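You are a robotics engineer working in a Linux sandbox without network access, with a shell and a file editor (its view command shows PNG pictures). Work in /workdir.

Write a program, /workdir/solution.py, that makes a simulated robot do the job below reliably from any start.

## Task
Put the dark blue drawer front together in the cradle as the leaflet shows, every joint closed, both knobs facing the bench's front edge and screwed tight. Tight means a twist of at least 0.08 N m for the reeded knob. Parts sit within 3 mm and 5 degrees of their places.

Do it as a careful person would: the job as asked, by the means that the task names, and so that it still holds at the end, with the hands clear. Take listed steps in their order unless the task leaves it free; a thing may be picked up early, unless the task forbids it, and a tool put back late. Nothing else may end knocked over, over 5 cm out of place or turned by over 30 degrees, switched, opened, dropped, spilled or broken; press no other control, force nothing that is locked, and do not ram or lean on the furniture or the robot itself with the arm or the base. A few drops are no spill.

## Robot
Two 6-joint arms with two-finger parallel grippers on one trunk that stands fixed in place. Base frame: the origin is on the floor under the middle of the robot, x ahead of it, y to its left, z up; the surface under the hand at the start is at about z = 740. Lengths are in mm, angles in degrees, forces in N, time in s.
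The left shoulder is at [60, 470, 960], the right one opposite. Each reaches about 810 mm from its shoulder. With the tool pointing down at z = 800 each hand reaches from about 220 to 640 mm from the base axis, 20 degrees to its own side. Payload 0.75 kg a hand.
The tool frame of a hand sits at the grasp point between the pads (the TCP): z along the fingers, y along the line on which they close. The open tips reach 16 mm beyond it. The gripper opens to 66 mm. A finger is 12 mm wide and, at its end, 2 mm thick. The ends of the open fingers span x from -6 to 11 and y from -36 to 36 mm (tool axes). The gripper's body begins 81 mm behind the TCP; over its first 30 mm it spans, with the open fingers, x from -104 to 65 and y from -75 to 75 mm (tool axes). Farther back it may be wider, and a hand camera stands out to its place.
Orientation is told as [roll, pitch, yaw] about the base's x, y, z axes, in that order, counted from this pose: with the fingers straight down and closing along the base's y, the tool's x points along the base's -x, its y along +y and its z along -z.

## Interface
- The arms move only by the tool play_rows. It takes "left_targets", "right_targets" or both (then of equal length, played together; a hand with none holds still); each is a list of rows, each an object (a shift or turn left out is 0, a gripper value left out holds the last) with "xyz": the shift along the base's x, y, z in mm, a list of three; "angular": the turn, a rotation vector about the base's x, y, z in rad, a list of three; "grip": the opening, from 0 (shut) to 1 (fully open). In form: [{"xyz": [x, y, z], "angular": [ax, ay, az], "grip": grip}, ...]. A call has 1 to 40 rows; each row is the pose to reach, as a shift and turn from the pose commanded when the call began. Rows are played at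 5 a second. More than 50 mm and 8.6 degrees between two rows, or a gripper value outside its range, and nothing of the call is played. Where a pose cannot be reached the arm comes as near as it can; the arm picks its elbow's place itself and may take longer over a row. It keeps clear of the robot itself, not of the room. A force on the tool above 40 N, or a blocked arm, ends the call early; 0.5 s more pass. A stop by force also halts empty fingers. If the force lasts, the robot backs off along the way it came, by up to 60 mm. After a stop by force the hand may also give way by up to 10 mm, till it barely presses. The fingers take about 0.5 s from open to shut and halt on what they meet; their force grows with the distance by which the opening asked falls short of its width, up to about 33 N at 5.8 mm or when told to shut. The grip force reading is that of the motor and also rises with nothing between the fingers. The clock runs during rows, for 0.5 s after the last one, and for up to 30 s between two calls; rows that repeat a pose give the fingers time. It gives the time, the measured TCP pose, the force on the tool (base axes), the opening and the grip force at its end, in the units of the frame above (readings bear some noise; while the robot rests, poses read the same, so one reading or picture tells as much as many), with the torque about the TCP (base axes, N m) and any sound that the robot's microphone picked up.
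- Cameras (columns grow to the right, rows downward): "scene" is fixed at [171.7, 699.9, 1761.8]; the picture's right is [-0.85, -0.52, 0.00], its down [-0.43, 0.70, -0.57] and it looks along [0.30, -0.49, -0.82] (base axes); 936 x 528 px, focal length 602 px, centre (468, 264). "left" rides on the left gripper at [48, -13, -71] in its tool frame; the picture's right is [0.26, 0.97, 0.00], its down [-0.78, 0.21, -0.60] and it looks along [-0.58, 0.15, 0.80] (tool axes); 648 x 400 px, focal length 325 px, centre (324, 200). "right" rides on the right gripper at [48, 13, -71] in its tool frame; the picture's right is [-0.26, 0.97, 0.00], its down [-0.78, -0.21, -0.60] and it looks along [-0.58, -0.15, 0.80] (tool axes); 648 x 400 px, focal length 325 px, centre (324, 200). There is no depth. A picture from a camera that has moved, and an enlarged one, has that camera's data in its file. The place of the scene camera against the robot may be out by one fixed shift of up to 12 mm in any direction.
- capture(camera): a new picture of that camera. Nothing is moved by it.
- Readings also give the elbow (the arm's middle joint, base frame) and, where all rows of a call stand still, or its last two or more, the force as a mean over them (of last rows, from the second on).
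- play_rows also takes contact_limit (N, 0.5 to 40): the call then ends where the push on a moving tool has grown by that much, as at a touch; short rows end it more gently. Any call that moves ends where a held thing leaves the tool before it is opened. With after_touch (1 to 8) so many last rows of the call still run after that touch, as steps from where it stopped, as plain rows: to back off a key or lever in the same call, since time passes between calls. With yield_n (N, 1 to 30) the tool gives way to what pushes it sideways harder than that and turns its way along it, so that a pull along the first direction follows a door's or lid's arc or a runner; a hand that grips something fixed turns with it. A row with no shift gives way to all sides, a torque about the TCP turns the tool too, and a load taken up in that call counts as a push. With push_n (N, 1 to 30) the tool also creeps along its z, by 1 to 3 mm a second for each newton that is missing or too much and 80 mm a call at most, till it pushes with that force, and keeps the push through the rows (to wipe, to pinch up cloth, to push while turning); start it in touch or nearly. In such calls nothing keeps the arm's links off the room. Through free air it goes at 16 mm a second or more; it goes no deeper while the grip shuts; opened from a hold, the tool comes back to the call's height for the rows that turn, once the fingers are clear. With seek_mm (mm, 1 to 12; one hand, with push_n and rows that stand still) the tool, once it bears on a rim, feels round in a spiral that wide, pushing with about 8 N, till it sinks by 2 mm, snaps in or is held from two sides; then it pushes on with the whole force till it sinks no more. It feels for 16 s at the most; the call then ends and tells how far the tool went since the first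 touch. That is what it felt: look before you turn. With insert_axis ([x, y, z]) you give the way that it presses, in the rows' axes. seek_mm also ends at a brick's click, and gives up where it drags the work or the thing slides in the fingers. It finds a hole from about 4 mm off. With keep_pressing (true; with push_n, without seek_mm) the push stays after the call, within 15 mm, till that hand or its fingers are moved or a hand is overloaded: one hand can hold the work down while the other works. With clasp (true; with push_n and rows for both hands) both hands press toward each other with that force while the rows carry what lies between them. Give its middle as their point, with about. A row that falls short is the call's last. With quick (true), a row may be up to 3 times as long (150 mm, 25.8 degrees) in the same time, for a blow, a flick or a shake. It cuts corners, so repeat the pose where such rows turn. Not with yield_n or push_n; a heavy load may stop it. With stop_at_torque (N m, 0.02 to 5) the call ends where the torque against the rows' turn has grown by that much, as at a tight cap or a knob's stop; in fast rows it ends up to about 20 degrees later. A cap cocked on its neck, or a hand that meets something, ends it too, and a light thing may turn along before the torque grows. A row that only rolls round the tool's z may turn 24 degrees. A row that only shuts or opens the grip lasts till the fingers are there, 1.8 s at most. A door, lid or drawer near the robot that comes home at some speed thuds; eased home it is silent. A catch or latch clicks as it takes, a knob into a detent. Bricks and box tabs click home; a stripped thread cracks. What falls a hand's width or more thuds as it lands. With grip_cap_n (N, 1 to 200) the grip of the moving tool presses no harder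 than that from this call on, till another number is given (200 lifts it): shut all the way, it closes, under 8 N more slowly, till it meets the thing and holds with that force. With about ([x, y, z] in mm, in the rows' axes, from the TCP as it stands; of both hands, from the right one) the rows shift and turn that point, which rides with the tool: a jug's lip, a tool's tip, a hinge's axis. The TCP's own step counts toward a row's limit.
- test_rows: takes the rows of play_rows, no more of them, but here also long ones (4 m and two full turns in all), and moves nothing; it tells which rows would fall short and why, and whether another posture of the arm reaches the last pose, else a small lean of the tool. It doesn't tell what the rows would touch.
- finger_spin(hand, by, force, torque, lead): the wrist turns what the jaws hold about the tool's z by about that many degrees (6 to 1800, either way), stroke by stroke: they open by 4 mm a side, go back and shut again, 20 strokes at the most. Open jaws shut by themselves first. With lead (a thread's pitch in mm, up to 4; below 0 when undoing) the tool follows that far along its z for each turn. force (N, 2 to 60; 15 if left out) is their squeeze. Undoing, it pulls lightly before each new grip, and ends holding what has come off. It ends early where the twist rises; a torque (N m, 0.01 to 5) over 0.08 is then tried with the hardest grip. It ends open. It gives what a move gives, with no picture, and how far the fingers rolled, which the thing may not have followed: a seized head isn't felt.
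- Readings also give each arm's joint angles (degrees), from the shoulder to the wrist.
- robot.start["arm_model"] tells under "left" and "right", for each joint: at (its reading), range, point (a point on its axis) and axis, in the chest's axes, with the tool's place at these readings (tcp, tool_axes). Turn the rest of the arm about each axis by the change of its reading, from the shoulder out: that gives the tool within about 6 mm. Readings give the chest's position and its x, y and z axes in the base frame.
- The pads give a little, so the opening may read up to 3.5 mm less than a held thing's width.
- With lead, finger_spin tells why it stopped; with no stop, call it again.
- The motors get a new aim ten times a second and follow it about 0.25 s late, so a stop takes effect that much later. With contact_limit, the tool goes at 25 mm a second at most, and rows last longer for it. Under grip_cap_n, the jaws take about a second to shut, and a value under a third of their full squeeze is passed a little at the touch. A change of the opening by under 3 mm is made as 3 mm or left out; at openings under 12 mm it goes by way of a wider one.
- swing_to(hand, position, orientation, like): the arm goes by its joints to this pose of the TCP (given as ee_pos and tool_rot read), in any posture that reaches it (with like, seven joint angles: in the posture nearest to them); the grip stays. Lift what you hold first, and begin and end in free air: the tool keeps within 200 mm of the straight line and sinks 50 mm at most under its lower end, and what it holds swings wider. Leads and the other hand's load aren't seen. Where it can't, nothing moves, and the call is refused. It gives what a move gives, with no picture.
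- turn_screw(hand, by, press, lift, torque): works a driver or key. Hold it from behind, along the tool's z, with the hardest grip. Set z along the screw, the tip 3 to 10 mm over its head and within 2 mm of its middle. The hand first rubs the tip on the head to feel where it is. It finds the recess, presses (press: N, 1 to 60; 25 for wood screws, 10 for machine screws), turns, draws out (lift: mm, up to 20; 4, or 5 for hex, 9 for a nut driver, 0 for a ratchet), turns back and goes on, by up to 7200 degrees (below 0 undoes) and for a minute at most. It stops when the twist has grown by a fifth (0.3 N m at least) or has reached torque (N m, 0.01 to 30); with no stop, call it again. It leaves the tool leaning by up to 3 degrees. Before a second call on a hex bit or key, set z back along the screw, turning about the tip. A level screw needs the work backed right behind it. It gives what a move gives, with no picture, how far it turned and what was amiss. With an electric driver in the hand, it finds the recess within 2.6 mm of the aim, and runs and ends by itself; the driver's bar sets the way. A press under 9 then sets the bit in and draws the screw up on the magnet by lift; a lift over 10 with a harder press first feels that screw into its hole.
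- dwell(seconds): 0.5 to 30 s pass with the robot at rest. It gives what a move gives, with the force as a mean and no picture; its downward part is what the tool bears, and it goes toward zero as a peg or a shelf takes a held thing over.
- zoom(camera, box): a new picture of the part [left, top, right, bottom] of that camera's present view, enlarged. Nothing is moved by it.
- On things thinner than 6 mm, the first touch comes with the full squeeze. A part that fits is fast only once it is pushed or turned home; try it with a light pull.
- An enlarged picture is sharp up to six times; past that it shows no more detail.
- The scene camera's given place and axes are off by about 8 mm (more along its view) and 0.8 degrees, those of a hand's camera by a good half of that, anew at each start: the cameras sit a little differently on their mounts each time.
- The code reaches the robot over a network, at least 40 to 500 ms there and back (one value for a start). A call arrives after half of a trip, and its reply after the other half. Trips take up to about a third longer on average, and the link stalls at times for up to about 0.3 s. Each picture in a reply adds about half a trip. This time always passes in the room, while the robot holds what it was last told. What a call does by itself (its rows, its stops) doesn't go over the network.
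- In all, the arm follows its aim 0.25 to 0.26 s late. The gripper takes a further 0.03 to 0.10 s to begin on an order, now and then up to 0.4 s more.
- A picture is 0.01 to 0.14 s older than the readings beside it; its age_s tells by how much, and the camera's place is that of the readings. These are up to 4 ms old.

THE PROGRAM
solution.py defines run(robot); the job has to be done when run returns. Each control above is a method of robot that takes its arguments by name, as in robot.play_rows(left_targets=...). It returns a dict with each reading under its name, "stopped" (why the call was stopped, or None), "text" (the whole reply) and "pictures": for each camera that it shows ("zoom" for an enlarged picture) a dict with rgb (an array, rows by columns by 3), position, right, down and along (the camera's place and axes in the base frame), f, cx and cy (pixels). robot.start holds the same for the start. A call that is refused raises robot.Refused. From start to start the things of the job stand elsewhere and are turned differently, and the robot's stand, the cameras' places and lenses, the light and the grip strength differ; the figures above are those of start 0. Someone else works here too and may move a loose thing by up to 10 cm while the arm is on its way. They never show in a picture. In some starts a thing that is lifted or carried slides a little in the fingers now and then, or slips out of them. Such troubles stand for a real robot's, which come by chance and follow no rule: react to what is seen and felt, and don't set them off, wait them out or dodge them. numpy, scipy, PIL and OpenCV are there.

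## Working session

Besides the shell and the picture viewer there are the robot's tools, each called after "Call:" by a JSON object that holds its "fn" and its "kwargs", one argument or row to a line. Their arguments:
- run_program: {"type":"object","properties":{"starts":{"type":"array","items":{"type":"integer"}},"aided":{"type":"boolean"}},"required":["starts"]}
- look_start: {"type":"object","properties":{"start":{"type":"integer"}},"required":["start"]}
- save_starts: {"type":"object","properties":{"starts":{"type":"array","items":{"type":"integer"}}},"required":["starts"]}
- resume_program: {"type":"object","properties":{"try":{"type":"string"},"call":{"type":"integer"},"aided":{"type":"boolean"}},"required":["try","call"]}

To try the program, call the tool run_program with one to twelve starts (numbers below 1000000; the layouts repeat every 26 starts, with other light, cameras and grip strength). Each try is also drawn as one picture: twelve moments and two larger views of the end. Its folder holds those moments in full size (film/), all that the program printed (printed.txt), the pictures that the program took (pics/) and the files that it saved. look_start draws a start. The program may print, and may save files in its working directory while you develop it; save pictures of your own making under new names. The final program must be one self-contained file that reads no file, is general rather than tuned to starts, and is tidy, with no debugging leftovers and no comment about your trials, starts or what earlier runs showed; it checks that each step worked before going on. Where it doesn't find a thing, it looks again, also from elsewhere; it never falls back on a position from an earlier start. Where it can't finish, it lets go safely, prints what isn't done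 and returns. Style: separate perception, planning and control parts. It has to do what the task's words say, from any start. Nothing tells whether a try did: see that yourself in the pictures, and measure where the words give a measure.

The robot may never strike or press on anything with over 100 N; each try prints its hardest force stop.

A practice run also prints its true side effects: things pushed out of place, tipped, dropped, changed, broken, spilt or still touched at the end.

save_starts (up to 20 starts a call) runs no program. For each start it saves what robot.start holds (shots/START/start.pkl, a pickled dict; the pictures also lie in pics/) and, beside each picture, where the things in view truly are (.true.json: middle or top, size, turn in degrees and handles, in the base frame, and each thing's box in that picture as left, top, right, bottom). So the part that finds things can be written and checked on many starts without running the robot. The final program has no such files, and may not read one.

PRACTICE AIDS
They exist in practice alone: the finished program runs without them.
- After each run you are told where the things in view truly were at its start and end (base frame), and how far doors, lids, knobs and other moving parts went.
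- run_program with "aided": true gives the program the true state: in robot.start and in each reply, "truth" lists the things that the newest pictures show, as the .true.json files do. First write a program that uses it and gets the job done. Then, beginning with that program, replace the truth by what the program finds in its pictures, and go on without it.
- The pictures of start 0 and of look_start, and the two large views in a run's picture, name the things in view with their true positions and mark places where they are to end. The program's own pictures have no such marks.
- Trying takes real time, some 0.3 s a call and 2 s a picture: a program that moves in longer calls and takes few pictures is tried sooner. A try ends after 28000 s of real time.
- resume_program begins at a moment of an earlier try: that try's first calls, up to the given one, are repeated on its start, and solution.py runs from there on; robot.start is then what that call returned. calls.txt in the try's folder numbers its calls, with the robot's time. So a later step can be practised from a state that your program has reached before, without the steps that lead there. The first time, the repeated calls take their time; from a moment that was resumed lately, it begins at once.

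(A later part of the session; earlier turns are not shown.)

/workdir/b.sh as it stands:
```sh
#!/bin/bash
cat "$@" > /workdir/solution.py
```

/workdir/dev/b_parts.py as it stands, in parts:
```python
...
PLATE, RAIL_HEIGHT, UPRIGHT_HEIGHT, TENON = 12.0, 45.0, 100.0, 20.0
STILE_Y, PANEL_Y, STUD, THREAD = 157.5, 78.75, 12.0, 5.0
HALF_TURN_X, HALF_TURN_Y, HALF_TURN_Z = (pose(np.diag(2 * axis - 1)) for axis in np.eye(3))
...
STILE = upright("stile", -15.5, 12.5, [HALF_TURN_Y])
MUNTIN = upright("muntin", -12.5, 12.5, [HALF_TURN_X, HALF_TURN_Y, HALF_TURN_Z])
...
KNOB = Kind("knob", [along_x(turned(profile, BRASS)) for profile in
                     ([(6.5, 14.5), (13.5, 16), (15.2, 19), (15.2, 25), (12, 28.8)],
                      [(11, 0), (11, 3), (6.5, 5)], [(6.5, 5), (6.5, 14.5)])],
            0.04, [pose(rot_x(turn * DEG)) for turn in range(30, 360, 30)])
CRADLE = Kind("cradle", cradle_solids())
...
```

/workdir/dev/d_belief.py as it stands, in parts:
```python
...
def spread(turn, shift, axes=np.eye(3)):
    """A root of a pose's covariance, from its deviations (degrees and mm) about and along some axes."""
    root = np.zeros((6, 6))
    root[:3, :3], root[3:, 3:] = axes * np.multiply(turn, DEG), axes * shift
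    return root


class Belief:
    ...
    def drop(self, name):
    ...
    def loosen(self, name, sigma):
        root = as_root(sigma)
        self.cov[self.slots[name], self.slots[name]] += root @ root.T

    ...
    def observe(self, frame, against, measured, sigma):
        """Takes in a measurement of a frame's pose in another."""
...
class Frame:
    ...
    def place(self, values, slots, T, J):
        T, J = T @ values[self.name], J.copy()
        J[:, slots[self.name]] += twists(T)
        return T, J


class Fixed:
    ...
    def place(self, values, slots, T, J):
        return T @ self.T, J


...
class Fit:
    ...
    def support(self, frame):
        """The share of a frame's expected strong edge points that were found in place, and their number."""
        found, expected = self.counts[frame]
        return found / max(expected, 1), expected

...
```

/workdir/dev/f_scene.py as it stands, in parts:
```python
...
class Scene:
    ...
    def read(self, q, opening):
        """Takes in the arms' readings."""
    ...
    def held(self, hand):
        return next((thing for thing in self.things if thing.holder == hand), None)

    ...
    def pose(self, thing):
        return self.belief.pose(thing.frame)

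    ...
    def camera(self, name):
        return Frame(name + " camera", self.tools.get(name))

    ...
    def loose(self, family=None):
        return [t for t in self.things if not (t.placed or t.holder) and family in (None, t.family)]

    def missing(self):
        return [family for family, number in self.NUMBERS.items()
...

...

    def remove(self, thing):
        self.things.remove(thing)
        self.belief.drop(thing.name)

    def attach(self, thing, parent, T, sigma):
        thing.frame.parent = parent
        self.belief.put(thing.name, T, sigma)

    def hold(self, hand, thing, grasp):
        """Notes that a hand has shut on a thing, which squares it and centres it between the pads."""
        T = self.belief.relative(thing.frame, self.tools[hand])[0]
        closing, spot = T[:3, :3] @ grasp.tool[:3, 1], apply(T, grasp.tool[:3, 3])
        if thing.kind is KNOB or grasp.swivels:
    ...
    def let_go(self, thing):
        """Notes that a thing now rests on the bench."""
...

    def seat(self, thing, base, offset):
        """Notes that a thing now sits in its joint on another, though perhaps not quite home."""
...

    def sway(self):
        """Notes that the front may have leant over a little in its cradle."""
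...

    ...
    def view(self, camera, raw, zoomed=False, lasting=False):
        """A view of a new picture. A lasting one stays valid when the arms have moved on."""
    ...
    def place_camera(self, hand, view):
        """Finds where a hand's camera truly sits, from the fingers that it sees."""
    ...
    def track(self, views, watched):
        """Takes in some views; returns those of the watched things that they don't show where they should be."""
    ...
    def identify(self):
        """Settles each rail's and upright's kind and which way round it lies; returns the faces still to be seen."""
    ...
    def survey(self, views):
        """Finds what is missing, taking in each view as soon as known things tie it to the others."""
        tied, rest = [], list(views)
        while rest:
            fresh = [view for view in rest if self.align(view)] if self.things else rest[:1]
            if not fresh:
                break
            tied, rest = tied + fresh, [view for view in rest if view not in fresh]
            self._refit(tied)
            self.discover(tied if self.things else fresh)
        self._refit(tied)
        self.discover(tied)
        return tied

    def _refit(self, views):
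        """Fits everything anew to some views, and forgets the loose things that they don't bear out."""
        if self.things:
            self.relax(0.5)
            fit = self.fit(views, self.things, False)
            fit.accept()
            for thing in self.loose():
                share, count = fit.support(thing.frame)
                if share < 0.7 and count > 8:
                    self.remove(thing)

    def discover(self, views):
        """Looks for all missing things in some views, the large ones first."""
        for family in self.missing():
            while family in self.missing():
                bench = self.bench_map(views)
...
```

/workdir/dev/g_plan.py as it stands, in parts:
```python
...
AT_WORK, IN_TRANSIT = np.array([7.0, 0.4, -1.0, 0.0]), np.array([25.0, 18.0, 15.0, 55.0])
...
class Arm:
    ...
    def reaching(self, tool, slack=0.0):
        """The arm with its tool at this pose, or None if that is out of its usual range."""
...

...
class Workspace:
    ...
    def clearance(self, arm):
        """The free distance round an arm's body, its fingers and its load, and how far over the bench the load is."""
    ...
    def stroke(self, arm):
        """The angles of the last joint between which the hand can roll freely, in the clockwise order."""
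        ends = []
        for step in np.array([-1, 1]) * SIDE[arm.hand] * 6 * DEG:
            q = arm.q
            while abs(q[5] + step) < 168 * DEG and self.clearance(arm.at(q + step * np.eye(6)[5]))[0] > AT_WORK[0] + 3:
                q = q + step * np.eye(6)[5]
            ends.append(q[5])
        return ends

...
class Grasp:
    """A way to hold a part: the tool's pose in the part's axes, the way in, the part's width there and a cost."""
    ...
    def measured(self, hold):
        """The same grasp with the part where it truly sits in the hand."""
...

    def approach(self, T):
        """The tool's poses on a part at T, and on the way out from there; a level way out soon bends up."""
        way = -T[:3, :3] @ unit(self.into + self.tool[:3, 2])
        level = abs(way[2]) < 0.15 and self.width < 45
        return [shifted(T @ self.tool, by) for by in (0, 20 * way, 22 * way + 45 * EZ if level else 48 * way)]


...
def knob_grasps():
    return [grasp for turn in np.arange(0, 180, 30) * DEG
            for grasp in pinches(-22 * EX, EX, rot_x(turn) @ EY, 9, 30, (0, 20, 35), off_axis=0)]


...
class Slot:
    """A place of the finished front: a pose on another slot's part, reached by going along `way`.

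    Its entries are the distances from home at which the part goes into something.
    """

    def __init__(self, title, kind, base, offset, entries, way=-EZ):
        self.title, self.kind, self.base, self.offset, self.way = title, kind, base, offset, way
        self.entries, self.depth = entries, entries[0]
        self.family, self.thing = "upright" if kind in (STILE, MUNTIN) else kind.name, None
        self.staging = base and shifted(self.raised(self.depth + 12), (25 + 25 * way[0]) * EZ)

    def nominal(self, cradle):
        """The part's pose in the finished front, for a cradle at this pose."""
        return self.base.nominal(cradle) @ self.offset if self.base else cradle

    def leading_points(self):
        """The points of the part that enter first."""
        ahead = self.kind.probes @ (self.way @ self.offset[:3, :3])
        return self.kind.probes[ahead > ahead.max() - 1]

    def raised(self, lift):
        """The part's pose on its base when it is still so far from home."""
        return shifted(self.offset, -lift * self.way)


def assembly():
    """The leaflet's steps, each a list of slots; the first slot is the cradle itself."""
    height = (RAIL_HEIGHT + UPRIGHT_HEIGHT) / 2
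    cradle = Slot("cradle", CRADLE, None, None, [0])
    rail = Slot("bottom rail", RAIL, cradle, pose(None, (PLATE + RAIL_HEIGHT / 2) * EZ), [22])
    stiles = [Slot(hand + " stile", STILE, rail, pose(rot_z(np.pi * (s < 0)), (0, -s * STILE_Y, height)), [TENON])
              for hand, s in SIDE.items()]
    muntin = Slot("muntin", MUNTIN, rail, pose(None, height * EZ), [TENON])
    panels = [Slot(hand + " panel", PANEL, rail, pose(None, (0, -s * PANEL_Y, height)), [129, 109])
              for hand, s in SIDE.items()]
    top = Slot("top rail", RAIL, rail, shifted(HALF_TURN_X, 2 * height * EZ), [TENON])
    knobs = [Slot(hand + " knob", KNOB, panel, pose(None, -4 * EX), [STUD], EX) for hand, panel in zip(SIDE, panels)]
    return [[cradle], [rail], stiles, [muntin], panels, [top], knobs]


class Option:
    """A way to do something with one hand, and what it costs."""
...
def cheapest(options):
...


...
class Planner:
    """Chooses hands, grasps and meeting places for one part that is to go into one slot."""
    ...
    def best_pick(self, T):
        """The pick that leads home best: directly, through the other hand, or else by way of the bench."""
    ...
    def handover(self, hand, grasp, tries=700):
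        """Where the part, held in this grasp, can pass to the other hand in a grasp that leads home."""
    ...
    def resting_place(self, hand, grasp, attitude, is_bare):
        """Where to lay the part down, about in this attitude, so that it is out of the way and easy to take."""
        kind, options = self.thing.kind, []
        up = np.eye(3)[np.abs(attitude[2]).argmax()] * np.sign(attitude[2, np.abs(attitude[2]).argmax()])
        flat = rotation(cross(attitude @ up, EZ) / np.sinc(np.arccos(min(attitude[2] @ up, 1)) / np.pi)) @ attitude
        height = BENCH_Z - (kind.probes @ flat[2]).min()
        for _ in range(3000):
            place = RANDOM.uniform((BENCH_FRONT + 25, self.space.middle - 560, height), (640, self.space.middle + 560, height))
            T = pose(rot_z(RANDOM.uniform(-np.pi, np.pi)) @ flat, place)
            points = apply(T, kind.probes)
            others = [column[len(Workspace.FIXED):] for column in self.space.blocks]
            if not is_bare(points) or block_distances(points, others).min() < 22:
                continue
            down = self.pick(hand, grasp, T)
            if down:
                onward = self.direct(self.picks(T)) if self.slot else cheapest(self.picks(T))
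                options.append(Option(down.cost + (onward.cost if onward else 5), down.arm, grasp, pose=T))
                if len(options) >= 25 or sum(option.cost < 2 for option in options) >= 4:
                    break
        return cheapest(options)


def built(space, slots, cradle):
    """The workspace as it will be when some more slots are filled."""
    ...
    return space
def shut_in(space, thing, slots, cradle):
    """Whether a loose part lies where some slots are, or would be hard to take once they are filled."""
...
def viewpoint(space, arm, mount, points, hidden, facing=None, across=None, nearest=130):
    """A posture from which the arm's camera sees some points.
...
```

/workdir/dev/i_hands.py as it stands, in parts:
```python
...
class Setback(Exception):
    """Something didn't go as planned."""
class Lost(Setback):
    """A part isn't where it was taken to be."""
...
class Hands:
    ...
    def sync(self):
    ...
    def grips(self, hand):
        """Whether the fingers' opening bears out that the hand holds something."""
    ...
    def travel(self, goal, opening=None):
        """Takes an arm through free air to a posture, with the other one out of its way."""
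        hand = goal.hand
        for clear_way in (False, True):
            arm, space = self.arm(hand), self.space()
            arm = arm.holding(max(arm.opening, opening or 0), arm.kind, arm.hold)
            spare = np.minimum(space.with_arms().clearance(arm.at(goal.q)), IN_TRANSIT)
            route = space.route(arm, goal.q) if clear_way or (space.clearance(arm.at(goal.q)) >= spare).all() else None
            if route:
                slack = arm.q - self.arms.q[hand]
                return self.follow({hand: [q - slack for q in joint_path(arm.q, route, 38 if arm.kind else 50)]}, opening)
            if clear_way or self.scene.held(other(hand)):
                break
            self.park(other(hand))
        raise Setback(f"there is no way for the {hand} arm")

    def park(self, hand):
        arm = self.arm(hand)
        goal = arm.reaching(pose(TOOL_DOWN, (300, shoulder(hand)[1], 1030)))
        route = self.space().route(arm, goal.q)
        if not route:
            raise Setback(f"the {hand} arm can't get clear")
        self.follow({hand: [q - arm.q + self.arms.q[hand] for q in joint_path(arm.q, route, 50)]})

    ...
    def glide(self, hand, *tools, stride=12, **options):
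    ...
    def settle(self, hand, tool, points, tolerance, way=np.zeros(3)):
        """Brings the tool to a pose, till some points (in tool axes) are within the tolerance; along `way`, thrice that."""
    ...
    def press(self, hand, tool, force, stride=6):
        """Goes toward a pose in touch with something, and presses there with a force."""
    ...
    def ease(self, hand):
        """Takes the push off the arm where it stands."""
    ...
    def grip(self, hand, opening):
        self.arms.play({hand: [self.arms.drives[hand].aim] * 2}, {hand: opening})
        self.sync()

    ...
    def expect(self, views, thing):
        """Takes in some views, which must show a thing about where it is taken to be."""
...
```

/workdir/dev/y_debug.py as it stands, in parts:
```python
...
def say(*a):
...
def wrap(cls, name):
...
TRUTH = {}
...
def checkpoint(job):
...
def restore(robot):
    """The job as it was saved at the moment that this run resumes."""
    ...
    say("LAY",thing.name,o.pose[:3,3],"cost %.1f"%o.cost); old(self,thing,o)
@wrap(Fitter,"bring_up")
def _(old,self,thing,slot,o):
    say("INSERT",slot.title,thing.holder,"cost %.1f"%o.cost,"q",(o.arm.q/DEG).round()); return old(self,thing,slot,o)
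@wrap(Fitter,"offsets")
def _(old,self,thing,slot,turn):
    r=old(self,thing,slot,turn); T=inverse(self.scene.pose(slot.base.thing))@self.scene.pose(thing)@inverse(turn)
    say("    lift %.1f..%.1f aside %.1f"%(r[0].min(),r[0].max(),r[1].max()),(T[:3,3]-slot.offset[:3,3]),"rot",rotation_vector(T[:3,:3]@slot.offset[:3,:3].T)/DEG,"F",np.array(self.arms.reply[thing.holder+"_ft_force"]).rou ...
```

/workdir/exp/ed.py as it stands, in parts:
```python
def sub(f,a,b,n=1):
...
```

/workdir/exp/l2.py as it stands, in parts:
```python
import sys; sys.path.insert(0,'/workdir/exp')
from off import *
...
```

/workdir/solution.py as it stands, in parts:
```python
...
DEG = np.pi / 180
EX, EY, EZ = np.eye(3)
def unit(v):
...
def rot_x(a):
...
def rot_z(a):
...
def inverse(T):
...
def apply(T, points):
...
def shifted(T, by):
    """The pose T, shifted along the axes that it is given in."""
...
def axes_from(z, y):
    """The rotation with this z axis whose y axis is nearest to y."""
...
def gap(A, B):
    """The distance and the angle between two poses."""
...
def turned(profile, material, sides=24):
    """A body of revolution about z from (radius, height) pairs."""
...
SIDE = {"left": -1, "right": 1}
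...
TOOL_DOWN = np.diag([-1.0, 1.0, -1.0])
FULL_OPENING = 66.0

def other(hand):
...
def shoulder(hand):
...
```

```bash
cd /workdir; cat exp/ed.py; cat > dev/j_skills.py <<'E'


# ======================================================================================
# Control: taking, passing on and fitting parts
# ======================================================================================


class Fitter(Hands):
    """The skills of the job. Each checks its outcome and raises a Setback if that is wrong."""

    PADS = np.array([(0, 0, 12), (0, 0, -12), (0, 12, 0)], float)
    NUDGES = 2.0 * np.array([(0, 0), (0, 0), (1, 0), (-1, 0), (0, 1), (0, -1)])
    KNOB_CLEAR, LIGHT_GRIP, SNUG_TWIST, TIGHT_TWIST = 39.0, 8, 0.11, 0.3

    def find(self, cameras, thing, focus=None):
        """Measures where a thing is, from the cameras named; those but the first are enlarged to the focus."""
        self.expect([self.view(camera, focus if k else None) for k, camera in enumerate(cameras)], thing)

    def grasp_of(self, thing):
        return thing.grasp.measured(self.scene.belief.values[thing.name])

    def close_on(self, hand, thing, grasp, cameras):
        """From the end of the grasp's way in: goes in by sight and shuts the fingers."""
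        scene = self.scene
        self.find(cameras, thing)
        self.glide(hand, grasp.approach(scene.pose(thing))[1])
        self.find(cameras, thing)
        try:
            tool = grasp.approach(scene.pose(thing))[0]
            self.glide(hand, tool, stride=7)
            self.settle(hand, tool, self.PADS, 1.3)
            self.grip(hand, 0)
            if not grasp.width - 4.2 < scene.opening[hand] < grasp.width + 2.5:
                raise Lost(thing)
        except Setback:
            self.open_and_leave(hand, grasp, scene.pose(thing))
            raise

    def open_and_leave(self, hand, grasp, T):
        self.grip(hand, grasp.opening)
        tools = grasp.approach(T)
        start = self.scene.tool(hand)
        self.glide(hand, *(shifted(start, tool[:3, 3] - tools[0][:3, 3]) for tool in tools[1:]), stride=8)

    def pick(self, thing, option):
        hand, grasp = option.arm.hand, option.grasp
        self.travel(option.arm, grasp.opening)
        self.close_on(hand, thing, grasp, [hand])
        self.scene.hold(hand, thing, grasp)
        self.sync()
        self.glide(hand, shifted(self.scene.tool(hand), 45 * EZ), stride=9)
        self.find([hand], thing)

    def pass_on(self, thing, meeting):
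        """Hands a part to the other hand."""
        scene, giver, taker, grasp = self.scene, thing.holder, other(thing.holder), meeting.grasp
        self.travel(meeting.arm)
        self.find([giver], thing)
        self.travel(self.arm(taker).reaching(grasp.approach(scene.pose(thing))[2], 6 * DEG), grasp.opening)
        self.close_on(taker, thing, grasp, [taker, giver])
        given, T = self.grasp_of(thing), scene.pose(thing)
        scene.hold(taker, thing, grasp)
        self.open_and_leave(giver, given, T)
        self.find([taker, giver], thing)

    def lay_down(self, thing, option):
        scene, hand = self.scene, thing.holder
        self.travel(self.arm(hand).reaching(shifted(option.pose @ option.grasp.tool, 45 * EZ), 6 * DEG))
        for height in (8, 0):
            scene.track([self.view(hand)], [thing])
            self.glide(hand, shifted(option.pose @ self.grasp_of(thing).tool, (height - 1) * EZ), stride=8, free=height > 0)
        self.ease(hand)
        grasp = self.grasp_of(thing)
        scene.let_go(thing)
        self.open_and_leave(hand, grasp, scene.pose(thing))
        self.find([hand], thing)

    # Fitting a part into its slot

    def aim(self, slot, thing, lift, roll=0.0):
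        """The tool's pose with the held part so far from home, and turned so far round the way in."""
        T = self.scene.pose(slot.base.thing) @ slot.raised(lift) @ pose(rot_x(roll))
        return T @ self.grasp_of(thing).tool

    def offsets(self, slot, thing):
        """How far the part's leading points are from home: along the way in, and aside from it; and its turn."""
        T, points = inverse(self.scene.pose(slot.base.thing)) @ self.scene.pose(thing), slot.leading_points()
        ways = apply(T, points) - apply(slot.offset, points)
        lifts = -ways @ slot.way
        return lifts, np.linalg.norm(ways + lifts[:, None] * slot.way, axis=1), gap(T, slot.offset)[1]

    def joint_points(self, slot, lift):
        """Points that show the part's leading end and what it goes into."""
        base = self.scene.pose(slot.base.thing)
        return np.vstack([apply(base @ slot.raised(lift + more), slot.leading_points()) for more in (0, 10)])

    def watch(self, hand, slot, grasp):
        """Puts the free hand's camera where it sees the joint; returns the cameras to look with."""
        arm, base, points = self.arm(hand), self.scene.pose(slot.base.thing), self.joint_points(slot, slot.depth + 6)
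        tools = [base @ slot.raised(lift) @ grasp.tool for lift in (0, slot.depth / 2, slot.depth)]
        tools += grasp.approach(base @ slot.offset)[1:]
        if slot.kind is KNOB:
            tools += [tools[0] @ pose(rot_z(roll * DEG)) for roll in range(45, 360, 45)]
        avoid = [there for tool in tools if (there := arm.reaching(tool, np.pi))]
        sight = unit(points.mean(0) - self.scene.belief.pose(self.scene.camera(hand))[:3, 3])
        goal = self.viewpoint(other(hand), points, avoid, across=sight)
        if not goal:
            self.park(other(hand))
            return [hand, "scene"]
        self.travel(goal, FULL_OPENING)
        return [hand, other(hand)]

    def line_up(self, slot, thing, entry, cameras):
        """Brings the part's leading end, by sight, just short of an entry."""
        hand, lift = thing.holder, entry + 4
        for attempt in range(7):
            self.find(cameras, thing, self.joint_points(slot, entry))
            lifts, aside, angle = self.offsets(slot, thing)
            if aside.max() < 0.9 + 0.2 * attempt and angle < (1.2 + 0.25 * attempt) * DEG and lifts.max() < lift + 4:
                return
            points = apply(self.scene.belief.values[thing.name], slot.leading_points())
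            self.settle(hand, self.aim(slot, thing, lift), points, 0.8, slot.way)
        raise Setback(f"the {slot.title} can't be lined up")

    def push_in(self, slot, thing, until, nudge):
        """Pushes the part on, shifted by the nudge, till it is so far from home; False if it sticks before."""
        hand, force = thing.holder, 0.0
        way = self.scene.pose(slot.base.thing)[:3, :3] @ slot.way
        lift = self.offsets(slot, thing)[0].mean()
        while lift > until + 2.5:
            at_entry = min(abs(lift - entry) for entry in slot.entries)
            target = max(lift - (9 if at_entry < 7 else 16), until)
            self.press(hand, shifted(self.aim(slot, thing, target), nudge * (at_entry < 7)),
                       (force + 4 * (target == 0)) * way)
            before, lift = lift, self.offsets(slot, thing)[0].mean()
            if before - lift < 2 and lift > until + 2.5:
                force += 5
                if force > (5 if min(abs(lift - entry) for entry in slot.entries) < 3 else 15):
                    return False
        return True

    def draw_back(self, slot, thing, lift):
        """Draws a held part straight back till it is so far from home."""
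        way = self.scene.pose(slot.base.thing)[:3, :3] @ slot.way * (self.offsets(slot, thing)[0].min() - lift)
        self.glide(thing.holder, shifted(self.scene.tool(thing.holder), way), stride=8)

    def enter(self, slot, thing, cameras):
        """Takes a held part from before its slot to as far in as it goes without being turned."""
        for entry, until in zip(slot.entries, [entry + 5 for entry in slot.entries[1:]] + [slot.stop]):
            for nudge in self.NUDGES @ slot.across:
                self.line_up(slot, thing, entry, cameras)
                pushed = self.push_in(slot, thing, until, nudge)
                self.scene.sway()
                self.find(cameras, thing, self.joint_points(slot, entry))
                if pushed and self.offsets(slot, thing)[0].mean() < until + 3.5:
                    break
                self.draw_back(slot, thing, entry + 5)
            else:
                raise Setback(f"the {slot.title} won't go in")

    def insert(self, slot, thing, put):
        """Takes a held part to its slot and makes it fast there."""
        scene, hand = self.scene, thing.holder
        scene.turn(thing, inverse(put.turn))
        self.travel(put.arm)
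        self.find([hand], thing)
        self.glide(hand, self.aim(slot, thing, slot.depth + 12))
        cameras = self.watch(hand, slot, self.grasp_of(thing))
        try:
            self.enter(slot, thing, cameras)
            if slot.kind is KNOB:
                self.glide(hand, *(self.aim(slot, thing, slot.stop, roll * DEG) for roll in (30, 60, 90)),
                           stride=25, free=False)
        except Setback:
            if self.grips(hand):
                self.draw_back(slot, thing, slot.depth + 14)
                raise
            if self.offsets(slot, thing)[0].mean() > slot.entries[-1] - 4:
                raise
        grasp, T = self.grasp_of(thing), scene.pose(thing)
        scene.seat(thing, slot.base.thing, slot.raised(slot.stop))
        slot.thing = thing
        self.ease(hand)
        if slot.kind is KNOB:
            return self.tighten(hand, slot, cameras)
        self.open_and_leave(hand, grasp, T)
        self.check_home(slot, cameras)

    def check_home(self, slot, cameras):
        self.find(cameras, slot.thing)
        lifts, aside, angle = self.offsets(slot, slot.thing)
        if lifts.mean() > 2.5 or lifts.max() > 5 or aside.max() > 4 or angle > 4 * DEG:
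            raise Setback(f"the {slot.title} isn't home")
        self.scene.belief.observe(slot.thing.frame, slot.base.thing.frame, slot.offset, spread(0.3, 0.5))
        slot.fast = True

    def reach(self, slot):
        """Brings an open hand to the start of its way in to the part in a slot; returns the hand and its grasp."""
        thing, base = slot.thing, self.scene.pose(slot.base.thing)
        puts = Planner(self.space(), thing, slot, base).puts.values()
        put = min(puts, key=lambda option: option.cost + option.grasp.cost, default=None)
        if not put:
            raise Setback(f"the {slot.title} is out of reach")
        hand, grasp = put.arm.hand, put.grasp.turned(put.turn)
        self.travel(self.arm(hand).reaching(grasp.approach(self.scene.pose(thing))[2], 6 * DEG), grasp.opening)
        return hand, grasp

    def press_home(self, slot):
        """Takes hold of a part in its slot, presses it down and stands it where it belongs."""
        scene, thing = self.scene, slot.thing
        hand, grasp = self.reach(slot)
        self.close_on(hand, thing, grasp, [hand])
        home = slot.nominal(scene.pose(scene.cradle))
        try:
            self.glide(hand, home @ grasp.tool, stride=4, free=False)
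            self.press(hand, home @ grasp.tool, -12 * EZ)
            self.ease(hand)
            self.settle(hand, home @ grasp.tool, self.PADS, 0.8, EZ)
        finally:
            self.open_and_leave(hand, grasp, home)
        scene.sway()
        scene.seat(thing, slot.base.thing, slot.offset)
        self.check_home(slot, [hand])

    # Screwing a knob tight

    def centre_on(self, hand, slot, cameras):
        """Measures a knob on its stud and puts the open fingers round it; returns how far it is from home."""
        scene, knob = self.scene, slot.thing
        self.grip(hand, self.KNOB_CLEAR)
        scene.sway()
        scene.belief.loosen(knob.name, spread((0, 1, 1), (1, 0.3, 0.3)))
        self.find(cameras, knob, self.joint_points(slot, THREAD))
        axes = axes_from(scene.pose(slot.base.thing)[:3, 0], scene.tool(hand)[:3, 1])
        self.settle(hand, pose(axes, apply(scene.pose(knob), -28.5 * EX)), self.PADS, 0.9)
        return self.offsets(slot, knob)[0].mean()

    def twist(self, hand, moves, squeeze):
        torque = self.arms.twist(hand, moves, squeeze)
        self.sync()
        return torque

    def run_down(self, hand, start, end):
        """Turns a knob by a few strokes with a light grip; True if it has got so stiff that the fingers slip."""
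        stiff = 0
        for _ in range(5):
            torque = self.twist(hand, [(self.KNOB_CLEAR, start), (0, end)], self.LIGHT_GRIP)
            stiff = stiff + 1 if torque > self.SNUG_TWIST else 0
            if stiff == 2 or self.scene.opening[hand] < 20:
                break
        return stiff > 0

    def pull_tight(self, hand, start):
        """Turns a knob on by small steps with the hardest grip; True once it bears the tight twist."""
        self.twist(hand, [(self.KNOB_CLEAR, start)], HARDEST_GRIP)
        for angle in np.cumsum([1.5] * 3 + [2.5] * 5) * DEG:
            if self.twist(hand, [(0, start + SIDE[hand] * angle)], HARDEST_GRIP) > self.TIGHT_TWIST:
                return True
        return False

    def tighten(self, hand, slot, cameras):
        """Screws the knob that is on its stud tight, with the hand that is at it."""
        scene, snug = self.scene, False
        try:
            for count in range(10):
                lift = self.centre_on(hand, slot, cameras)
                start, end = self.space().stroke(self.arm(hand))
                if lift < (2.5 if snug else 0.5) and self.pull_tight(hand, start):
                    slot.fast = True
                    return
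                if lift > THREAD - 1.5 and count > 0:
                    self.grip(hand, 0)
                    self.press(hand, scene.tool(hand) @ pose(None, (lift - THREAD + 2.5) * EZ), np.zeros(3))
                snug = self.run_down(hand, start, end)
            raise Setback(f"the {slot.title} doesn't get tight")
        finally:
            T = scene.pose(slot.thing)
            self.open_and_leave(hand, Grasp(inverse(T) @ scene.tool(hand), EX, KNOB_WIDTH, 0), T)

    def retighten(self, slot):
        hand, grasp = self.reach(slot)
        cameras = self.watch(hand, slot, grasp)
        self.find(cameras, slot.thing)
        self.glide(hand, grasp.approach(self.scene.pose(slot.thing))[1])
        self.tighten(hand, slot, cameras)
E
cat > dev/k_job.py <<'E'


# ======================================================================================
# Control: the job
# ======================================================================================


class Job(Fitter):
    """Follows the leaflet's steps."""

    PIECES_OF_WORK, SETBACKS, CORRECTIONS = 45, 14, 3

    def __init__(self, robot):
        super().__init__(robot)
        self.steps = assembly()
        self.slots = [slot for step in self.steps[1:] for slot in step]
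        self.failures, self.corrections, self.stale, self.faults = 0, 0, False, None
        for hand in SIDE:
            self.scene.place_camera(hand, self.scene.view(hand, robot.start["pictures"][hand]))

    def take_stock(self):
        """Makes sure that every thing's place is known, and which way round it lies."""
        while self.stale or self.scene.missing() or self.scene.identify():
            if self.stale or self.scene.missing():
                self.stale = False
                self.survey()
            self.identify()
        self.steps[0][0].thing = self.scene.cradle
        self.strike_out()

    def strike_out(self):
        """Opens the slots again whose parts are gone from them."""
        for slot in self.slots:
            if slot.thing not in self.scene.things:
                slot.thing, slot.fast = None, False

    def planner(self, thing, slot=None):
        return Planner(self.space(), thing, slot, slot and self.scene.pose(slot.base.thing))

    def choose(self, slots):
        """The slot and the part that are easiest to do next, and how to take that part."""
        options = []
        for slot in slots:
            parts = [thing for thing in self.scene.loose() if thing.kind is slot.kind]
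            for thing in parts:
                option = self.planner(thing, slot).best_pick(self.scene.pose(thing))
                if option:
                    options.append(Option(option.cost, option.arm, option.grasp, slot=slot, thing=thing))
        if not options:
            raise Setback(f"no part for the {slots[0].title} can be taken")
        return cheapest(options)

    def move_aside(self, thing, slot=None):
        """Lays a held part down where it is out of the way, and can be taken for a slot."""
        scene, hand = self.scene, thing.holder
        space = built(self.space(), [s for s in self.slots if s.kind is not KNOB and s is not slot], scene.pose(scene.cradle))
        planner = Planner(space, thing, slot, slot and scene.pose(slot.base.thing))
        option = planner.resting_place(hand, self.grasp_of(thing), thing.attitude, self.is_bare)
        if not option:
            raise Setback(f"there is no room to lay the {thing.family} down")
        self.lay_down(thing, option)

    def make_room(self, slots):
        """Moves the parts away that lie where these slots are or that they would shut in."""
        scene = self.scene
        for thing in scene.loose():
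            needed_now = thing.kind is slots[0].kind
            if not needed_now and thing in scene.things and shut_in(self.space(), thing, slots, scene.pose(scene.cradle)):
                option = self.planner(thing).best_pick(scene.pose(thing))
                if not option:
                    raise Setback(f"a {thing.family} is in the way")
                self.pick(thing, option)
                self.move_aside(thing)

    def deliver(self, thing, slots):
        """Puts a held part into one of some slots, if need be by the other hand, or else lays it down."""
        slots = [slot for slot in slots if slot.kind is thing.kind]
        for _ in range(2):
            planners = [self.planner(thing, slot) for slot in slots]
            for planner in planners:
                put = planner.put(thing.holder, self.grasp_of(thing), 4 * DEG)
                if put:
                    return self.insert(planner.slot, thing, put)
            meeting = next(filter(None, (planner.handover(thing.holder, self.grasp_of(thing)) for planner in planners)), None)
            if not meeting:
                break
            self.pass_on(thing, meeting)
        self.move_aside(thing, *slots[:1])

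    def open_slots(self):
        """The empty slots of the first step that isn't done."""
        return next(filter(None, ([slot for slot in step if not slot.thing] for step in self.steps[1:])), [])

    def inspect(self):
        """Looks at the whole front from both ends; returns the slots whose parts are out of place."""
        scene = self.scene
        cradle = scene.pose(scene.cradle)
        for hand, s in SIDE.items():
            points = apply(cradle, list(itertools.product([-12], (-60 * s, -180 * s), (35, 120, 200))))
            goal = self.viewpoint(hand, points, facing=unit((-1, -1.2 * s, 0.7)), nearest=220)
            self.travel(goal, FULL_OPENING) if goal else self.park(hand)
        scene.sway()
        for slot in self.slots:
            scene.belief.loosen(slot.thing.name, spread(0.5, 0.8))
        views = [self.view(hand) for hand in SIDE]
        self.expect(views, self.steps[-2][0].thing)
        cradle = scene.pose(scene.cradle)
        errors = {slot: gap(scene.pose(slot.thing), slot.nominal(cradle)) for slot in self.slots}
        return [slot for slot, (distance, angle) in errors.items() if distance > 2 or angle > 4 * DEG]

    def advance(self):
        """Does the next piece of work; returns whether there is none left."""
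        for hand in SIDE:
            if self.scene.held(hand):
                self.deliver(self.scene.held(hand), self.open_slots() if self.failures < 3 else [])
                return False
        self.take_stock()
        slots = self.open_slots()
        slack = next((slot for slot in self.slots if slot.thing and not slot.fast), None)
        if slack:
            self.retighten(slack) if slack.kind is KNOB else self.press_home(slack)
        elif slots:
            self.make_room(slots)
            choice = self.choose(slots)
            self.pick(choice.thing, choice)
            self.deliver(choice.thing, sorted(slots, key=lambda slot: slot is not choice.slot))
        else:
            self.faults = self.inspect()
            if not self.faults or self.corrections == self.CORRECTIONS:
                return True
            self.corrections += 1
            self.press_home(self.steps[-2][0])
        return False

    def recover(self, trouble):
        """Forgets what has turned out to be wrong; after two failures in a row, all is looked over again."""
        print(f"Setback: {trouble}")
        self.failures += 1
        self.stale = self.failures > 1
        for hand in SIDE:
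            if self.scene.held(hand) and not self.grips(hand):
                self.scene.remove(self.scene.held(hand))
        if isinstance(trouble, Lost) and trouble.thing in self.scene.loose():
            self.scene.remove(trouble.thing)
        self.strike_out()
        self.sync()

    def attempt(self, work):
        """Does some work and returns its result, or None after a setback."""
        try:
            return work()
        except (Setback, self.robot.Refused, np.linalg.LinAlgError) as trouble:
            self.recover(trouble)
            return None

    def carry_out(self):
        setbacks = 0
        for _ in range(self.PIECES_OF_WORK):
            finished = self.attempt(self.advance)
            if finished is None:
                setbacks += 1
            else:
                self.failures = 0
            if finished or setbacks == self.SETBACKS:
                break
        for thing in filter(None, map(self.scene.held, SIDE)):
            self.attempt(lambda: self.move_aside(thing))
        for hand in 2 * list(SIDE):
            self.attempt(lambda: self.park(hand))

    def report(self):
        undone = [slot.title for slot in self.slots if not slot.fast or slot in (self.faults or [])]
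        if undone:
            return "Not done: " + ", ".join(undone)
        return "The drawer front is done." if self.faults is not None else "Not done: the last check"


def run(robot):
    job = Job(robot)
    job.carry_out()
    print(job.report())
E
python3 - <<'E'
import sys; sys.path.insert(0,'/workdir/exp'); from ed import *
sub('b_parts.py','FULL_OPENING = 66.0','FULL_OPENING, HARDEST_GRIP = 66.0, 200')
sub('b_parts.py','STILE_Y, PANEL_Y, STUD, THREAD = 157.5, 78.75, 12.0, 5.0','STILE_Y, PANEL_Y, STUD, THREAD, KNOB_WIDTH = 157.5, 78.75, 12.0, 5.0, 30.0')
sub('g_plan.py','rot_x(turn) @ EY, 9, 30, (0, 20, 35), off_axis=0)','rot_x(turn) @ EY, 9, KNOB_WIDTH, (0, 20, 35), off_axis=0)')
sub('g_plan.py','''    def approach(self, T):''','''    def turned(self, turn):
        """The grasp that a turn of the part's axes makes of this one."""
        return Grasp(turn @ self.tool, turn[:3, :3] @ self.into, self.width, self.cost)

    def approach(self, T):''')
sub('g_plan.py','''    Its entries are the distances from home at which the part goes into something.
''','''    Its entries are the distances from home at which the part goes into something, and a push
    takes it as far as `stop`.
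''')
sub('g_plan.py','''    def __init__(self, title, kind, base, offset, entries, way=-EZ):''','''    def __init__(self, title, kind, base, offset, entries, way=-EZ, stop=0.0):''')
sub('g_plan.py','''        self.entries, self.depth = entries, entries[0]
        self.family, self.thing = "upright" if kind in (STILE, MUNTIN) else kind.name, None
''','''        self.entries, self.depth, self.stop, self.across = entries, entries[0], stop, np.eye(3)[way == 0]
        self.family, self.thing, self.fast = "upright" if kind in (STILE, MUNTIN) else kind.name, None, False
''')
sub('g_plan.py','''    knobs = [Slot(hand + " knob", KNOB, panel, pose(None, -4 * EX), [STUD], EX) for hand, panel in zip(SIDE, panels)]''','''    knobs = [Slot(hand + " knob", KNOB, panel, pose(None, -4 * EX), [STUD], EX, THREAD - 1)
             for hand, panel in zip(SIDE, panels)]''')
sub('g_plan.py','''        ends = []
        for step''','''        ends, need = [], min(AT_WORK[0] + 3, self.clearance(arm)[0] - 2)
        for step''')
sub('g_plan.py','[0] > AT_WORK[0] + 3:','[0] > need:')
sub('g_plan.py','''                if len(options) >= 25 or sum(option.cost < 2 for option in options) >= 4:''','''                if len(options) >= 70 or sum(option.cost < 1.6 + len(options) / 15 for option in options) >= 4:''')
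sub('f_scene.py','''    def remove(self, thing):
        self.things.remove(thing)
        self.belief.drop(thing.name)
''','''    def remove(self, thing):
        """Forgets a thing, and whatever sits on it."""
        for child in [t for t in self.things if t.frame.parent is thing.frame]:
            self.remove(child)
        self.things.remove(thing)
        self.belief.drop(thing.name)

    def turn(self, thing, by):
        """Gives a held thing other axes, in which it looks the same."""
        self.belief.turn(thing.name, by)
        thing.grasp, thing.attitude = thing.grasp.turned(inverse(by)), thing.attitude @ by[:3, :3]
''')
sub('i_hands.py','''        hand = goal.hand
        for clear_way''','''        if not goal:
            raise Setback("a pose is out of reach")
        hand = goal.hand
        for clear_way''')
sub('i_hands.py','''{hand: opening})
        self.sync()''','''{hand: opening}, grip_cap_n=HARDEST_GRIP)
        self.sync()''')
sub('i_hands.py','''        goal = arm.reaching(pose(TOOL_DOWN, (300, shoulder(hand)[1], 1030)))
        route''','''        goal = arm.reaching(pose(TOOL_DOWN, (300, shoulder(hand)[1], 1030)))
        if np.abs(goal.q - arm.q).max() < 3 * DEG:
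            return
        route''')
sub('y_debug.py','''@wrap(Fitter,"bring_up")
def _(old,self,thing,slot,o):
    say("INSERT",slot.title,thing.holder,"cost %.1f"%o.cost,"q",(o.arm.q/DEG).round()); return old(self,thing,slot,o)''','''@wrap(Fitter,"insert")
def _(old,self,slot,thing,o):
    say("INSERT",slot.title,thing.holder,"cost %.1f"%o.cost,"q",(o.arm.q/DEG).round()); return old(self,slot,thing,o)''')
sub('y_debug.py','''def _(old,self,thing,slot,turn):
    r=old(self,thing,slot,turn); T=inverse(self.scene.pose(slot.base.thing))@self.scene.pose(thing)@inverse(turn)''','''def _(old,self,slot,thing):
    r=old(self,slot,thing); T=inverse(self.scene.pose(slot.base.thing))@self.scene.pose(thing)''')
E
cat >> dev/y_debug.py <<'E'
@wrap(Fitter,"twist")
def _(old,self,hand,moves,sq):
    r=old(self,hand,moves,sq); say("  twist",[(o,round(a/DEG)) for o,a in moves],sq,"%.2f"%r,self.scene.opening[hand],self.arms.reply[hand+"_ee_pos"]); return r
@wrap(Fitter,"pull_tight")
def _(old,self,*a):
    r=old(self,*a); say("TIGHT",r); return r
@wrap(Fitter,"press_home")
def _(old,self,slot):
    say("PRESS",slot.title); return old(self,slot)
@wrap(Fitter,"retighten")
def _(old,self,slot):
    say("RETIGHTEN",slot.title); return old(self,slot)
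@wrap(Job,"inspect")
def _(old,self):
    r=old(self); c=self.scene.pose(self.scene.cradle)
    say("INSPECT",[s.title for s in r]," ".join(str((inverse(c)@self.scene.pose(s.thing))[:3,3]-s.nominal(np.eye(4))[:3,3]) for s in self.slots))
    say("  TRUE",sorted({(x["name"].split()[-1][:2],*map(int,x["centre"])) for x in TRUTH.get("now",[]) if x["name"]!="leaflet"})); return r
@wrap(Job,"advance")
def _(old,self):
    if self.scene.things: checkpoint(self)
    return old(self)
@wrap(Job,"recover")
def _(old,self,trouble):
    import traceback
    say("SETBACK",repr(trouble)[:110],[f.name for f in traceback.extract_tb(trouble.__traceback__) if f.name not in ("<lambda>","_")][2:]); return old(self,trouble)
E
cat > dev/z_run.py <<'E'
def run(robot):
    import traceback
    robot,job=restore(robot)
    try:
        job=job or Job(robot); job.SETBACKS=6; job.PIECES_OF_WORK=26
        for s in job.slots:
            if not hasattr(s,"fast"):
                n=next(x for st in assembly() for x in st if x.title==s.title); s.fast=bool(s.thing); s.stop=n.stop; s.across=n.across
        for k,v in dict(failures=0,corrections=0,stale=False,faults=None).items(): job.__dict__.setdefault(k,v)
        job.carry_out(); say("END",job.report()); print(job.report())
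    except Exception:
        say("CRASH",traceback.format_exc()[-900:]); print(traceback.format_exc().strip().split("\n")[-1]); checkpoint(job)
E
cat > br.sh <<'E'
#!/bin/bash
# br.sh NNN: brief logs of a batch
for d in /workdir/runs/$1_start*; do echo "== $(basename $d)"; grep '^\[' $d/log.txt | grep "${G:-SETBACK\|PICK\|PASS\|LAY\|INSERT\|!\|GONE\|survey\|TIGHT\|PRESS\|INSPECT\|END\|CRASH}" | sed -E 's/ at\[.*\] cost/ c/; s/ q \[[^]]*\]//; s/(survey tied [0-9]+ of [0-9]+).*(\[[^]]*\] [0-9]+s)/\1 \2/' | cut -c1-${W:-200}; done
E
./b.sh dev/[a-z]_*.py; python3 -c "
import ast,sys; ast.parse(open('/workdir/solution.py').read())"; python3 -m pyflakes solution.py 2>/dev/null | head; ls runs/012_start{3,5,7}/state* | tr '\n' ' '
```

```text
def sub(f,a,b,n=1):
    f='/workdir/dev/'+f; s=open(f).read(); assert a in s,(f,a); open(f,'w').write(s.replace(a,b,n))
def between(f,a,b,new):
    """replace from the start of a up to (not including) b; b None: to the end"""
    f='/workdir/dev/'+f; s=open(f).read(); i=s.index(a); j=len(s) if b is None else s.index(b,i+1); open(f,'w').write(s[:i]+new+s[j:])
runs/012_start3/state0030_t58.30.pkl runs/012_start3/state0064_t117.60.pkl runs/012_start3/state0092_t161.30.pkl runs/012_start3/state0138_t238.70.pkl runs/012_start3/state0165_t283.90.pkl runs/012_start3/state0208_t350.80.pkl runs/012_start3/state0280_t441.10.pkl runs/012_start3/state0322_t503.10.pkl runs/012_start3/state0340_t538.90.pkl runs/012_start3/state0357_t580.30.pkl runs/012_start3/state0368_t604.10.pkl runs/012_start3/state0386_t634.90.pkl runs/012_start3/state0405_t660.60.pkl runs/012_start3/state0424_t695.60.pkl runs/012_start3/state0442_t726.20.pkl runs/012_start3/state0460_t755.40.pkl runs/012_start3/state0480_t786.60.pkl runs/012_start3/state0498_t817.80.pkl runs/012_start3/state0521_t850.80.pkl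 runs/012_start3/state0539_t881.20.pkl runs/012_start3/state0557_t904.90.pkl runs/012_start3/state0576_t937.40.pkl runs/012_start3/state0594_t964.00.pkl runs/012_start3/state0613_t995.10.pkl runs/012_start3/state0631_t1023.80.pkl runs/012_start3/state0649_t1057.80.pkl runs/012_start3/state0668_t1085.00.pkl runs/012_start3/state0686_t1113.00.pkl runs/012_start3/state0704_t1148.50.pkl runs/012_start5/state0062_t93.30.pkl runs/012_start5/state0088_t135.50.pkl runs/012_start5/state0134_t225.60.pkl runs/012_start5/state0164_t271.70.pkl runs/012_start5/state0201_t326.80.pkl runs/012_start5/state0252_t386.90.pkl runs/012_start5/state0301_t466.20.pkl runs/012_start5/state0319_t496.60.pkl runs/012_start5/state0335_t524.90.pkl runs/012_start5/state0345_t534.70.pkl runs/012_start7/state0016_t28.10.pkl runs/012_start7/state0065_t104.70.pkl runs/012_start7/state0093_t151.30.pkl runs/012_start7/state0136_t229.40.pkl runs/012_start7/state0162_t278.40.pkl runs/012_start7/state0204_t352.20.pkl runs/012_start7/state0249_t430.60.pkl runs/012_start7/state0294_t525.40.pkl runs/012_start7/state0316_t579.80.pkl Traceback (most recent call last):
  File "<stdin>", line 2, in <module>
  File "/workdir/exp/ed.py", line 2, in sub
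    f='/workdir/dev/'+f; s=open(f).read(); assert a in s,(f,a); open(f,'w').write(s.replace(a,b,n))
                                                  ^^^^^^
AssertionError: ('/workdir/dev/b_parts.py', 'FULL_OPENING = 66.0')
```

```bash
cd /workdir; python3 - <<'E'
import sys; sys.path.insert(0,'/workdir/exp'); from ed import *
sub('a_geom.py','FULL_OPENING = 66.0','FULL_OPENING, HARDEST_GRIP = 66.0, 200')
sub('b_parts.py','STILE_Y, PANEL_Y, STUD, THREAD = 157.5, 78.75, 12.0, 5.0','STILE_Y, PANEL_Y, STUD, THREAD, KNOB_WIDTH = 157.5, 78.75, 12.0, 5.0, 30.0')
sub('g_plan.py','rot_x(turn) @ EY, 9, 30, (0, 20, 35), off_axis=0)','rot_x(turn) @ EY, 9, KNOB_WIDTH, (0, 20, 35), off_axis=0)')
sub('g_plan.py','''    def approach(self, T):''','''    def turned(self, turn):
        """The grasp that a turn of the part's axes makes of this one."""
        return Grasp(turn @ self.tool, turn[:3, :3] @ self.into, self.width, self.cost)

    def approach(self, T):''')
sub('g_plan.py','''    Its entries are the distances from home at which the part goes into something.
''','''    Its entries are the distances from home at which the part goes into something, and a push
    takes it as far as `stop`.
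''')
sub('g_plan.py','''    def __init__(self, title, kind, base, offset, entries, way=-EZ):''','''    def __init__(self, title, kind, base, offset, entries, way=-EZ, stop=0.0):''')
sub('g_plan.py','''        self.entries, self.depth = entries, entries[0]
        self.family, self.thing = "upright" if kind in (STILE, MUNTIN) else kind.name, None
''','''        self.entries, self.depth, self.stop, self.across = entries, entries[0], stop, np.eye(3)[way == 0]
        self.family, self.thing, self.fast = "upright" if kind in (STILE, MUNTIN) else kind.name, None, False
''')
sub('g_plan.py','''    knobs = [Slot(hand + " knob", KNOB, panel, pose(None, -4 * EX), [STUD], EX) for hand, panel in zip(SIDE, panels)]''','''    knobs = [Slot(hand + " knob", KNOB, panel, pose(None, -4 * EX), [STUD], EX, THREAD - 1)
             for hand, panel in zip(SIDE, panels)]''')
sub('g_plan.py','''        ends = []
        for step''','''        ends, need = [], min(AT_WORK[0] + 3, self.clearance(arm)[0] - 2)
        for step''')
sub('g_plan.py','[0] > AT_WORK[0] + 3:','[0] > need:')
sub('g_plan.py','''                if len(options) >= 25 or sum(option.cost < 2 for option in options) >= 4:''','''                if len(options) >= 70 or sum(option.cost < 1.6 + len(options) / 15 for option in options) >= 4:''')
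sub('f_scene.py','''    def remove(self, thing):
        self.things.remove(thing)
        self.belief.drop(thing.name)
''','''    def remove(self, thing):
        """Forgets a thing, and whatever sits on it."""
        for child in [t for t in self.things if t.frame.parent is thing.frame]:
            self.remove(child)
        self.things.remove(thing)
        self.belief.drop(thing.name)

    def turn(self, thing, by):
        """Gives a held thing other axes, in which it looks the same."""
        self.belief.turn(thing.name, by)
        thing.grasp, thing.attitude = thing.grasp.turned(inverse(by)), thing.attitude @ by[:3, :3]
''')
sub('i_hands.py','''        hand = goal.hand
        for clear_way''','''        if not goal:
            raise Setback("a pose is out of reach")
        hand = goal.hand
        for clear_way''')
sub('i_hands.py','''{hand: opening})
        self.sync()''','''{hand: opening}, grip_cap_n=HARDEST_GRIP)
        self.sync()''')
sub('i_hands.py','''        goal = arm.reaching(pose(TOOL_DOWN, (300, shoulder(hand)[1], 1030)))
        route''','''        goal = arm.reaching(pose(TOOL_DOWN, (300, shoulder(hand)[1], 1030)))
        if np.abs(goal.q - arm.q).max() < 3 * DEG:
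            return
        route''')
sub('y_debug.py','''@wrap(Fitter,"bring_up")
def _(old,self,thing,slot,o):
    say("INSERT",slot.title,thing.holder,"cost %.1f"%o.cost,"q",(o.arm.q/DEG).round()); return old(self,thing,slot,o)''','''@wrap(Fitter,"insert")
def _(old,self,slot,thing,o):
    say("INSERT",slot.title,thing.holder,"cost %.1f"%o.cost,"q",(o.arm.q/DEG).round()); return old(self,slot,thing,o)''')
sub('y_debug.py','''def _(old,self,thing,slot,turn):
    r=old(self,thing,slot,turn); T=inverse(self.scene.pose(slot.base.thing))@self.scene.pose(thing)@inverse(turn)''','''def _(old,self,slot,thing):
    r=old(self,slot,thing); T=inverse(self.scene.pose(slot.base.thing))@self.scene.pose(thing)''')
E
./b.sh dev/[a-z]_*.py; python3 -c "
exec(open('/workdir/solution.py').read()); print('ok')"
```

```text
ok
```

```bash
cd /workdir; python3 - <<'E'
import sys; sys.path.insert(0,'/workdir/exp'); from ed import *
sub('f_scene.py','''        self.discover(tied)
        return tied
''','''        self.discover(tied)
        self._review(tied)
        return tied

    def _review(self, views):
        """Forgets each placed part that the views don't bear out, provided that it turns up elsewhere."""
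        placed = [thing for thing in self.things if thing.placed and thing.kind is not CRADLE]
        fit = placed and self.fit(views, placed, False)
        for thing in placed:
            share, count = fit.support(thing.frame)
            if thing in self.things and share < 0.4 and count > 10:
                things, state = list(self.things), self.belief.state()
                self.remove(thing)
                self.discover(views)
                if thing.family in self.missing():
                    self.things = things
                    self.belief.restore(state)
''')
E
./b.sh dev/[a-z]_*.py
```

```text
(no output)
```

Call:
{"fn": "resume_program", "kwargs": {
  "try": "012_start7",
  "call": 316,
  "aided": true
}}

```text
start 7: the program ran to its end; ended at 976 s after 180 calls; force stops 0; side effects: none; picture: runs/017_start7/film.png
truly, at the start (base frame, mm): frame rail middle [435.0, 2.0, 762.0], turned -91.0 degrees; frame rail middle [366.0, 43.0, 750.0], turned -91.0 degrees; frame stile middle [388.0, 325.0, 750.0], turned -6.0 degrees; frame muntin middle [461.0, 335.0, 750.0], turned -4.0 degrees; frame stile middle [552.0, 333.0, 750.0], turned 13.0 degrees; infill panel middle [415.0, -263.0, 764.0], turned -90.0 degrees; infill panel middle [577.0, -331.0, 759.0], turned -177.0 degrees; reeded knob middle [393.0, 538.0, 754.0], turned 125.0 degrees; reeded knob middle [420.0, -408.0, 754.0], turned 89.0 degrees
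truly, at the end (base frame, mm): frame rail middle [523.0, 39.0, 774.0], turned -90.0 degrees; frame rail middle [521.0, 39.0, 920.0], turned -90.0 degrees; frame stile middle [522.0, -118.0, 847.0], turned 90.0 degrees; frame muntin middle [522.0, 40.0, 847.0], turned -90.0 degrees; frame stile middle [522.0, 197.0, 847.0], turned -90.0 degrees; infill panel middle [516.0, -38.0, 846.0], turned -90.0 degrees; infill panel middle [516.0, 119.0, 846.0], turned -90.0 degrees; reeded knob middle [503.0, 119.0, 846.0], turned 91.0 degrees; reeded knob middle [503.0, -38.0, 846.0], turned -83.0 degrees
resumed /workdir/runs/015_start7/state0316_t579.80.pkl
The drawer front is done.
```

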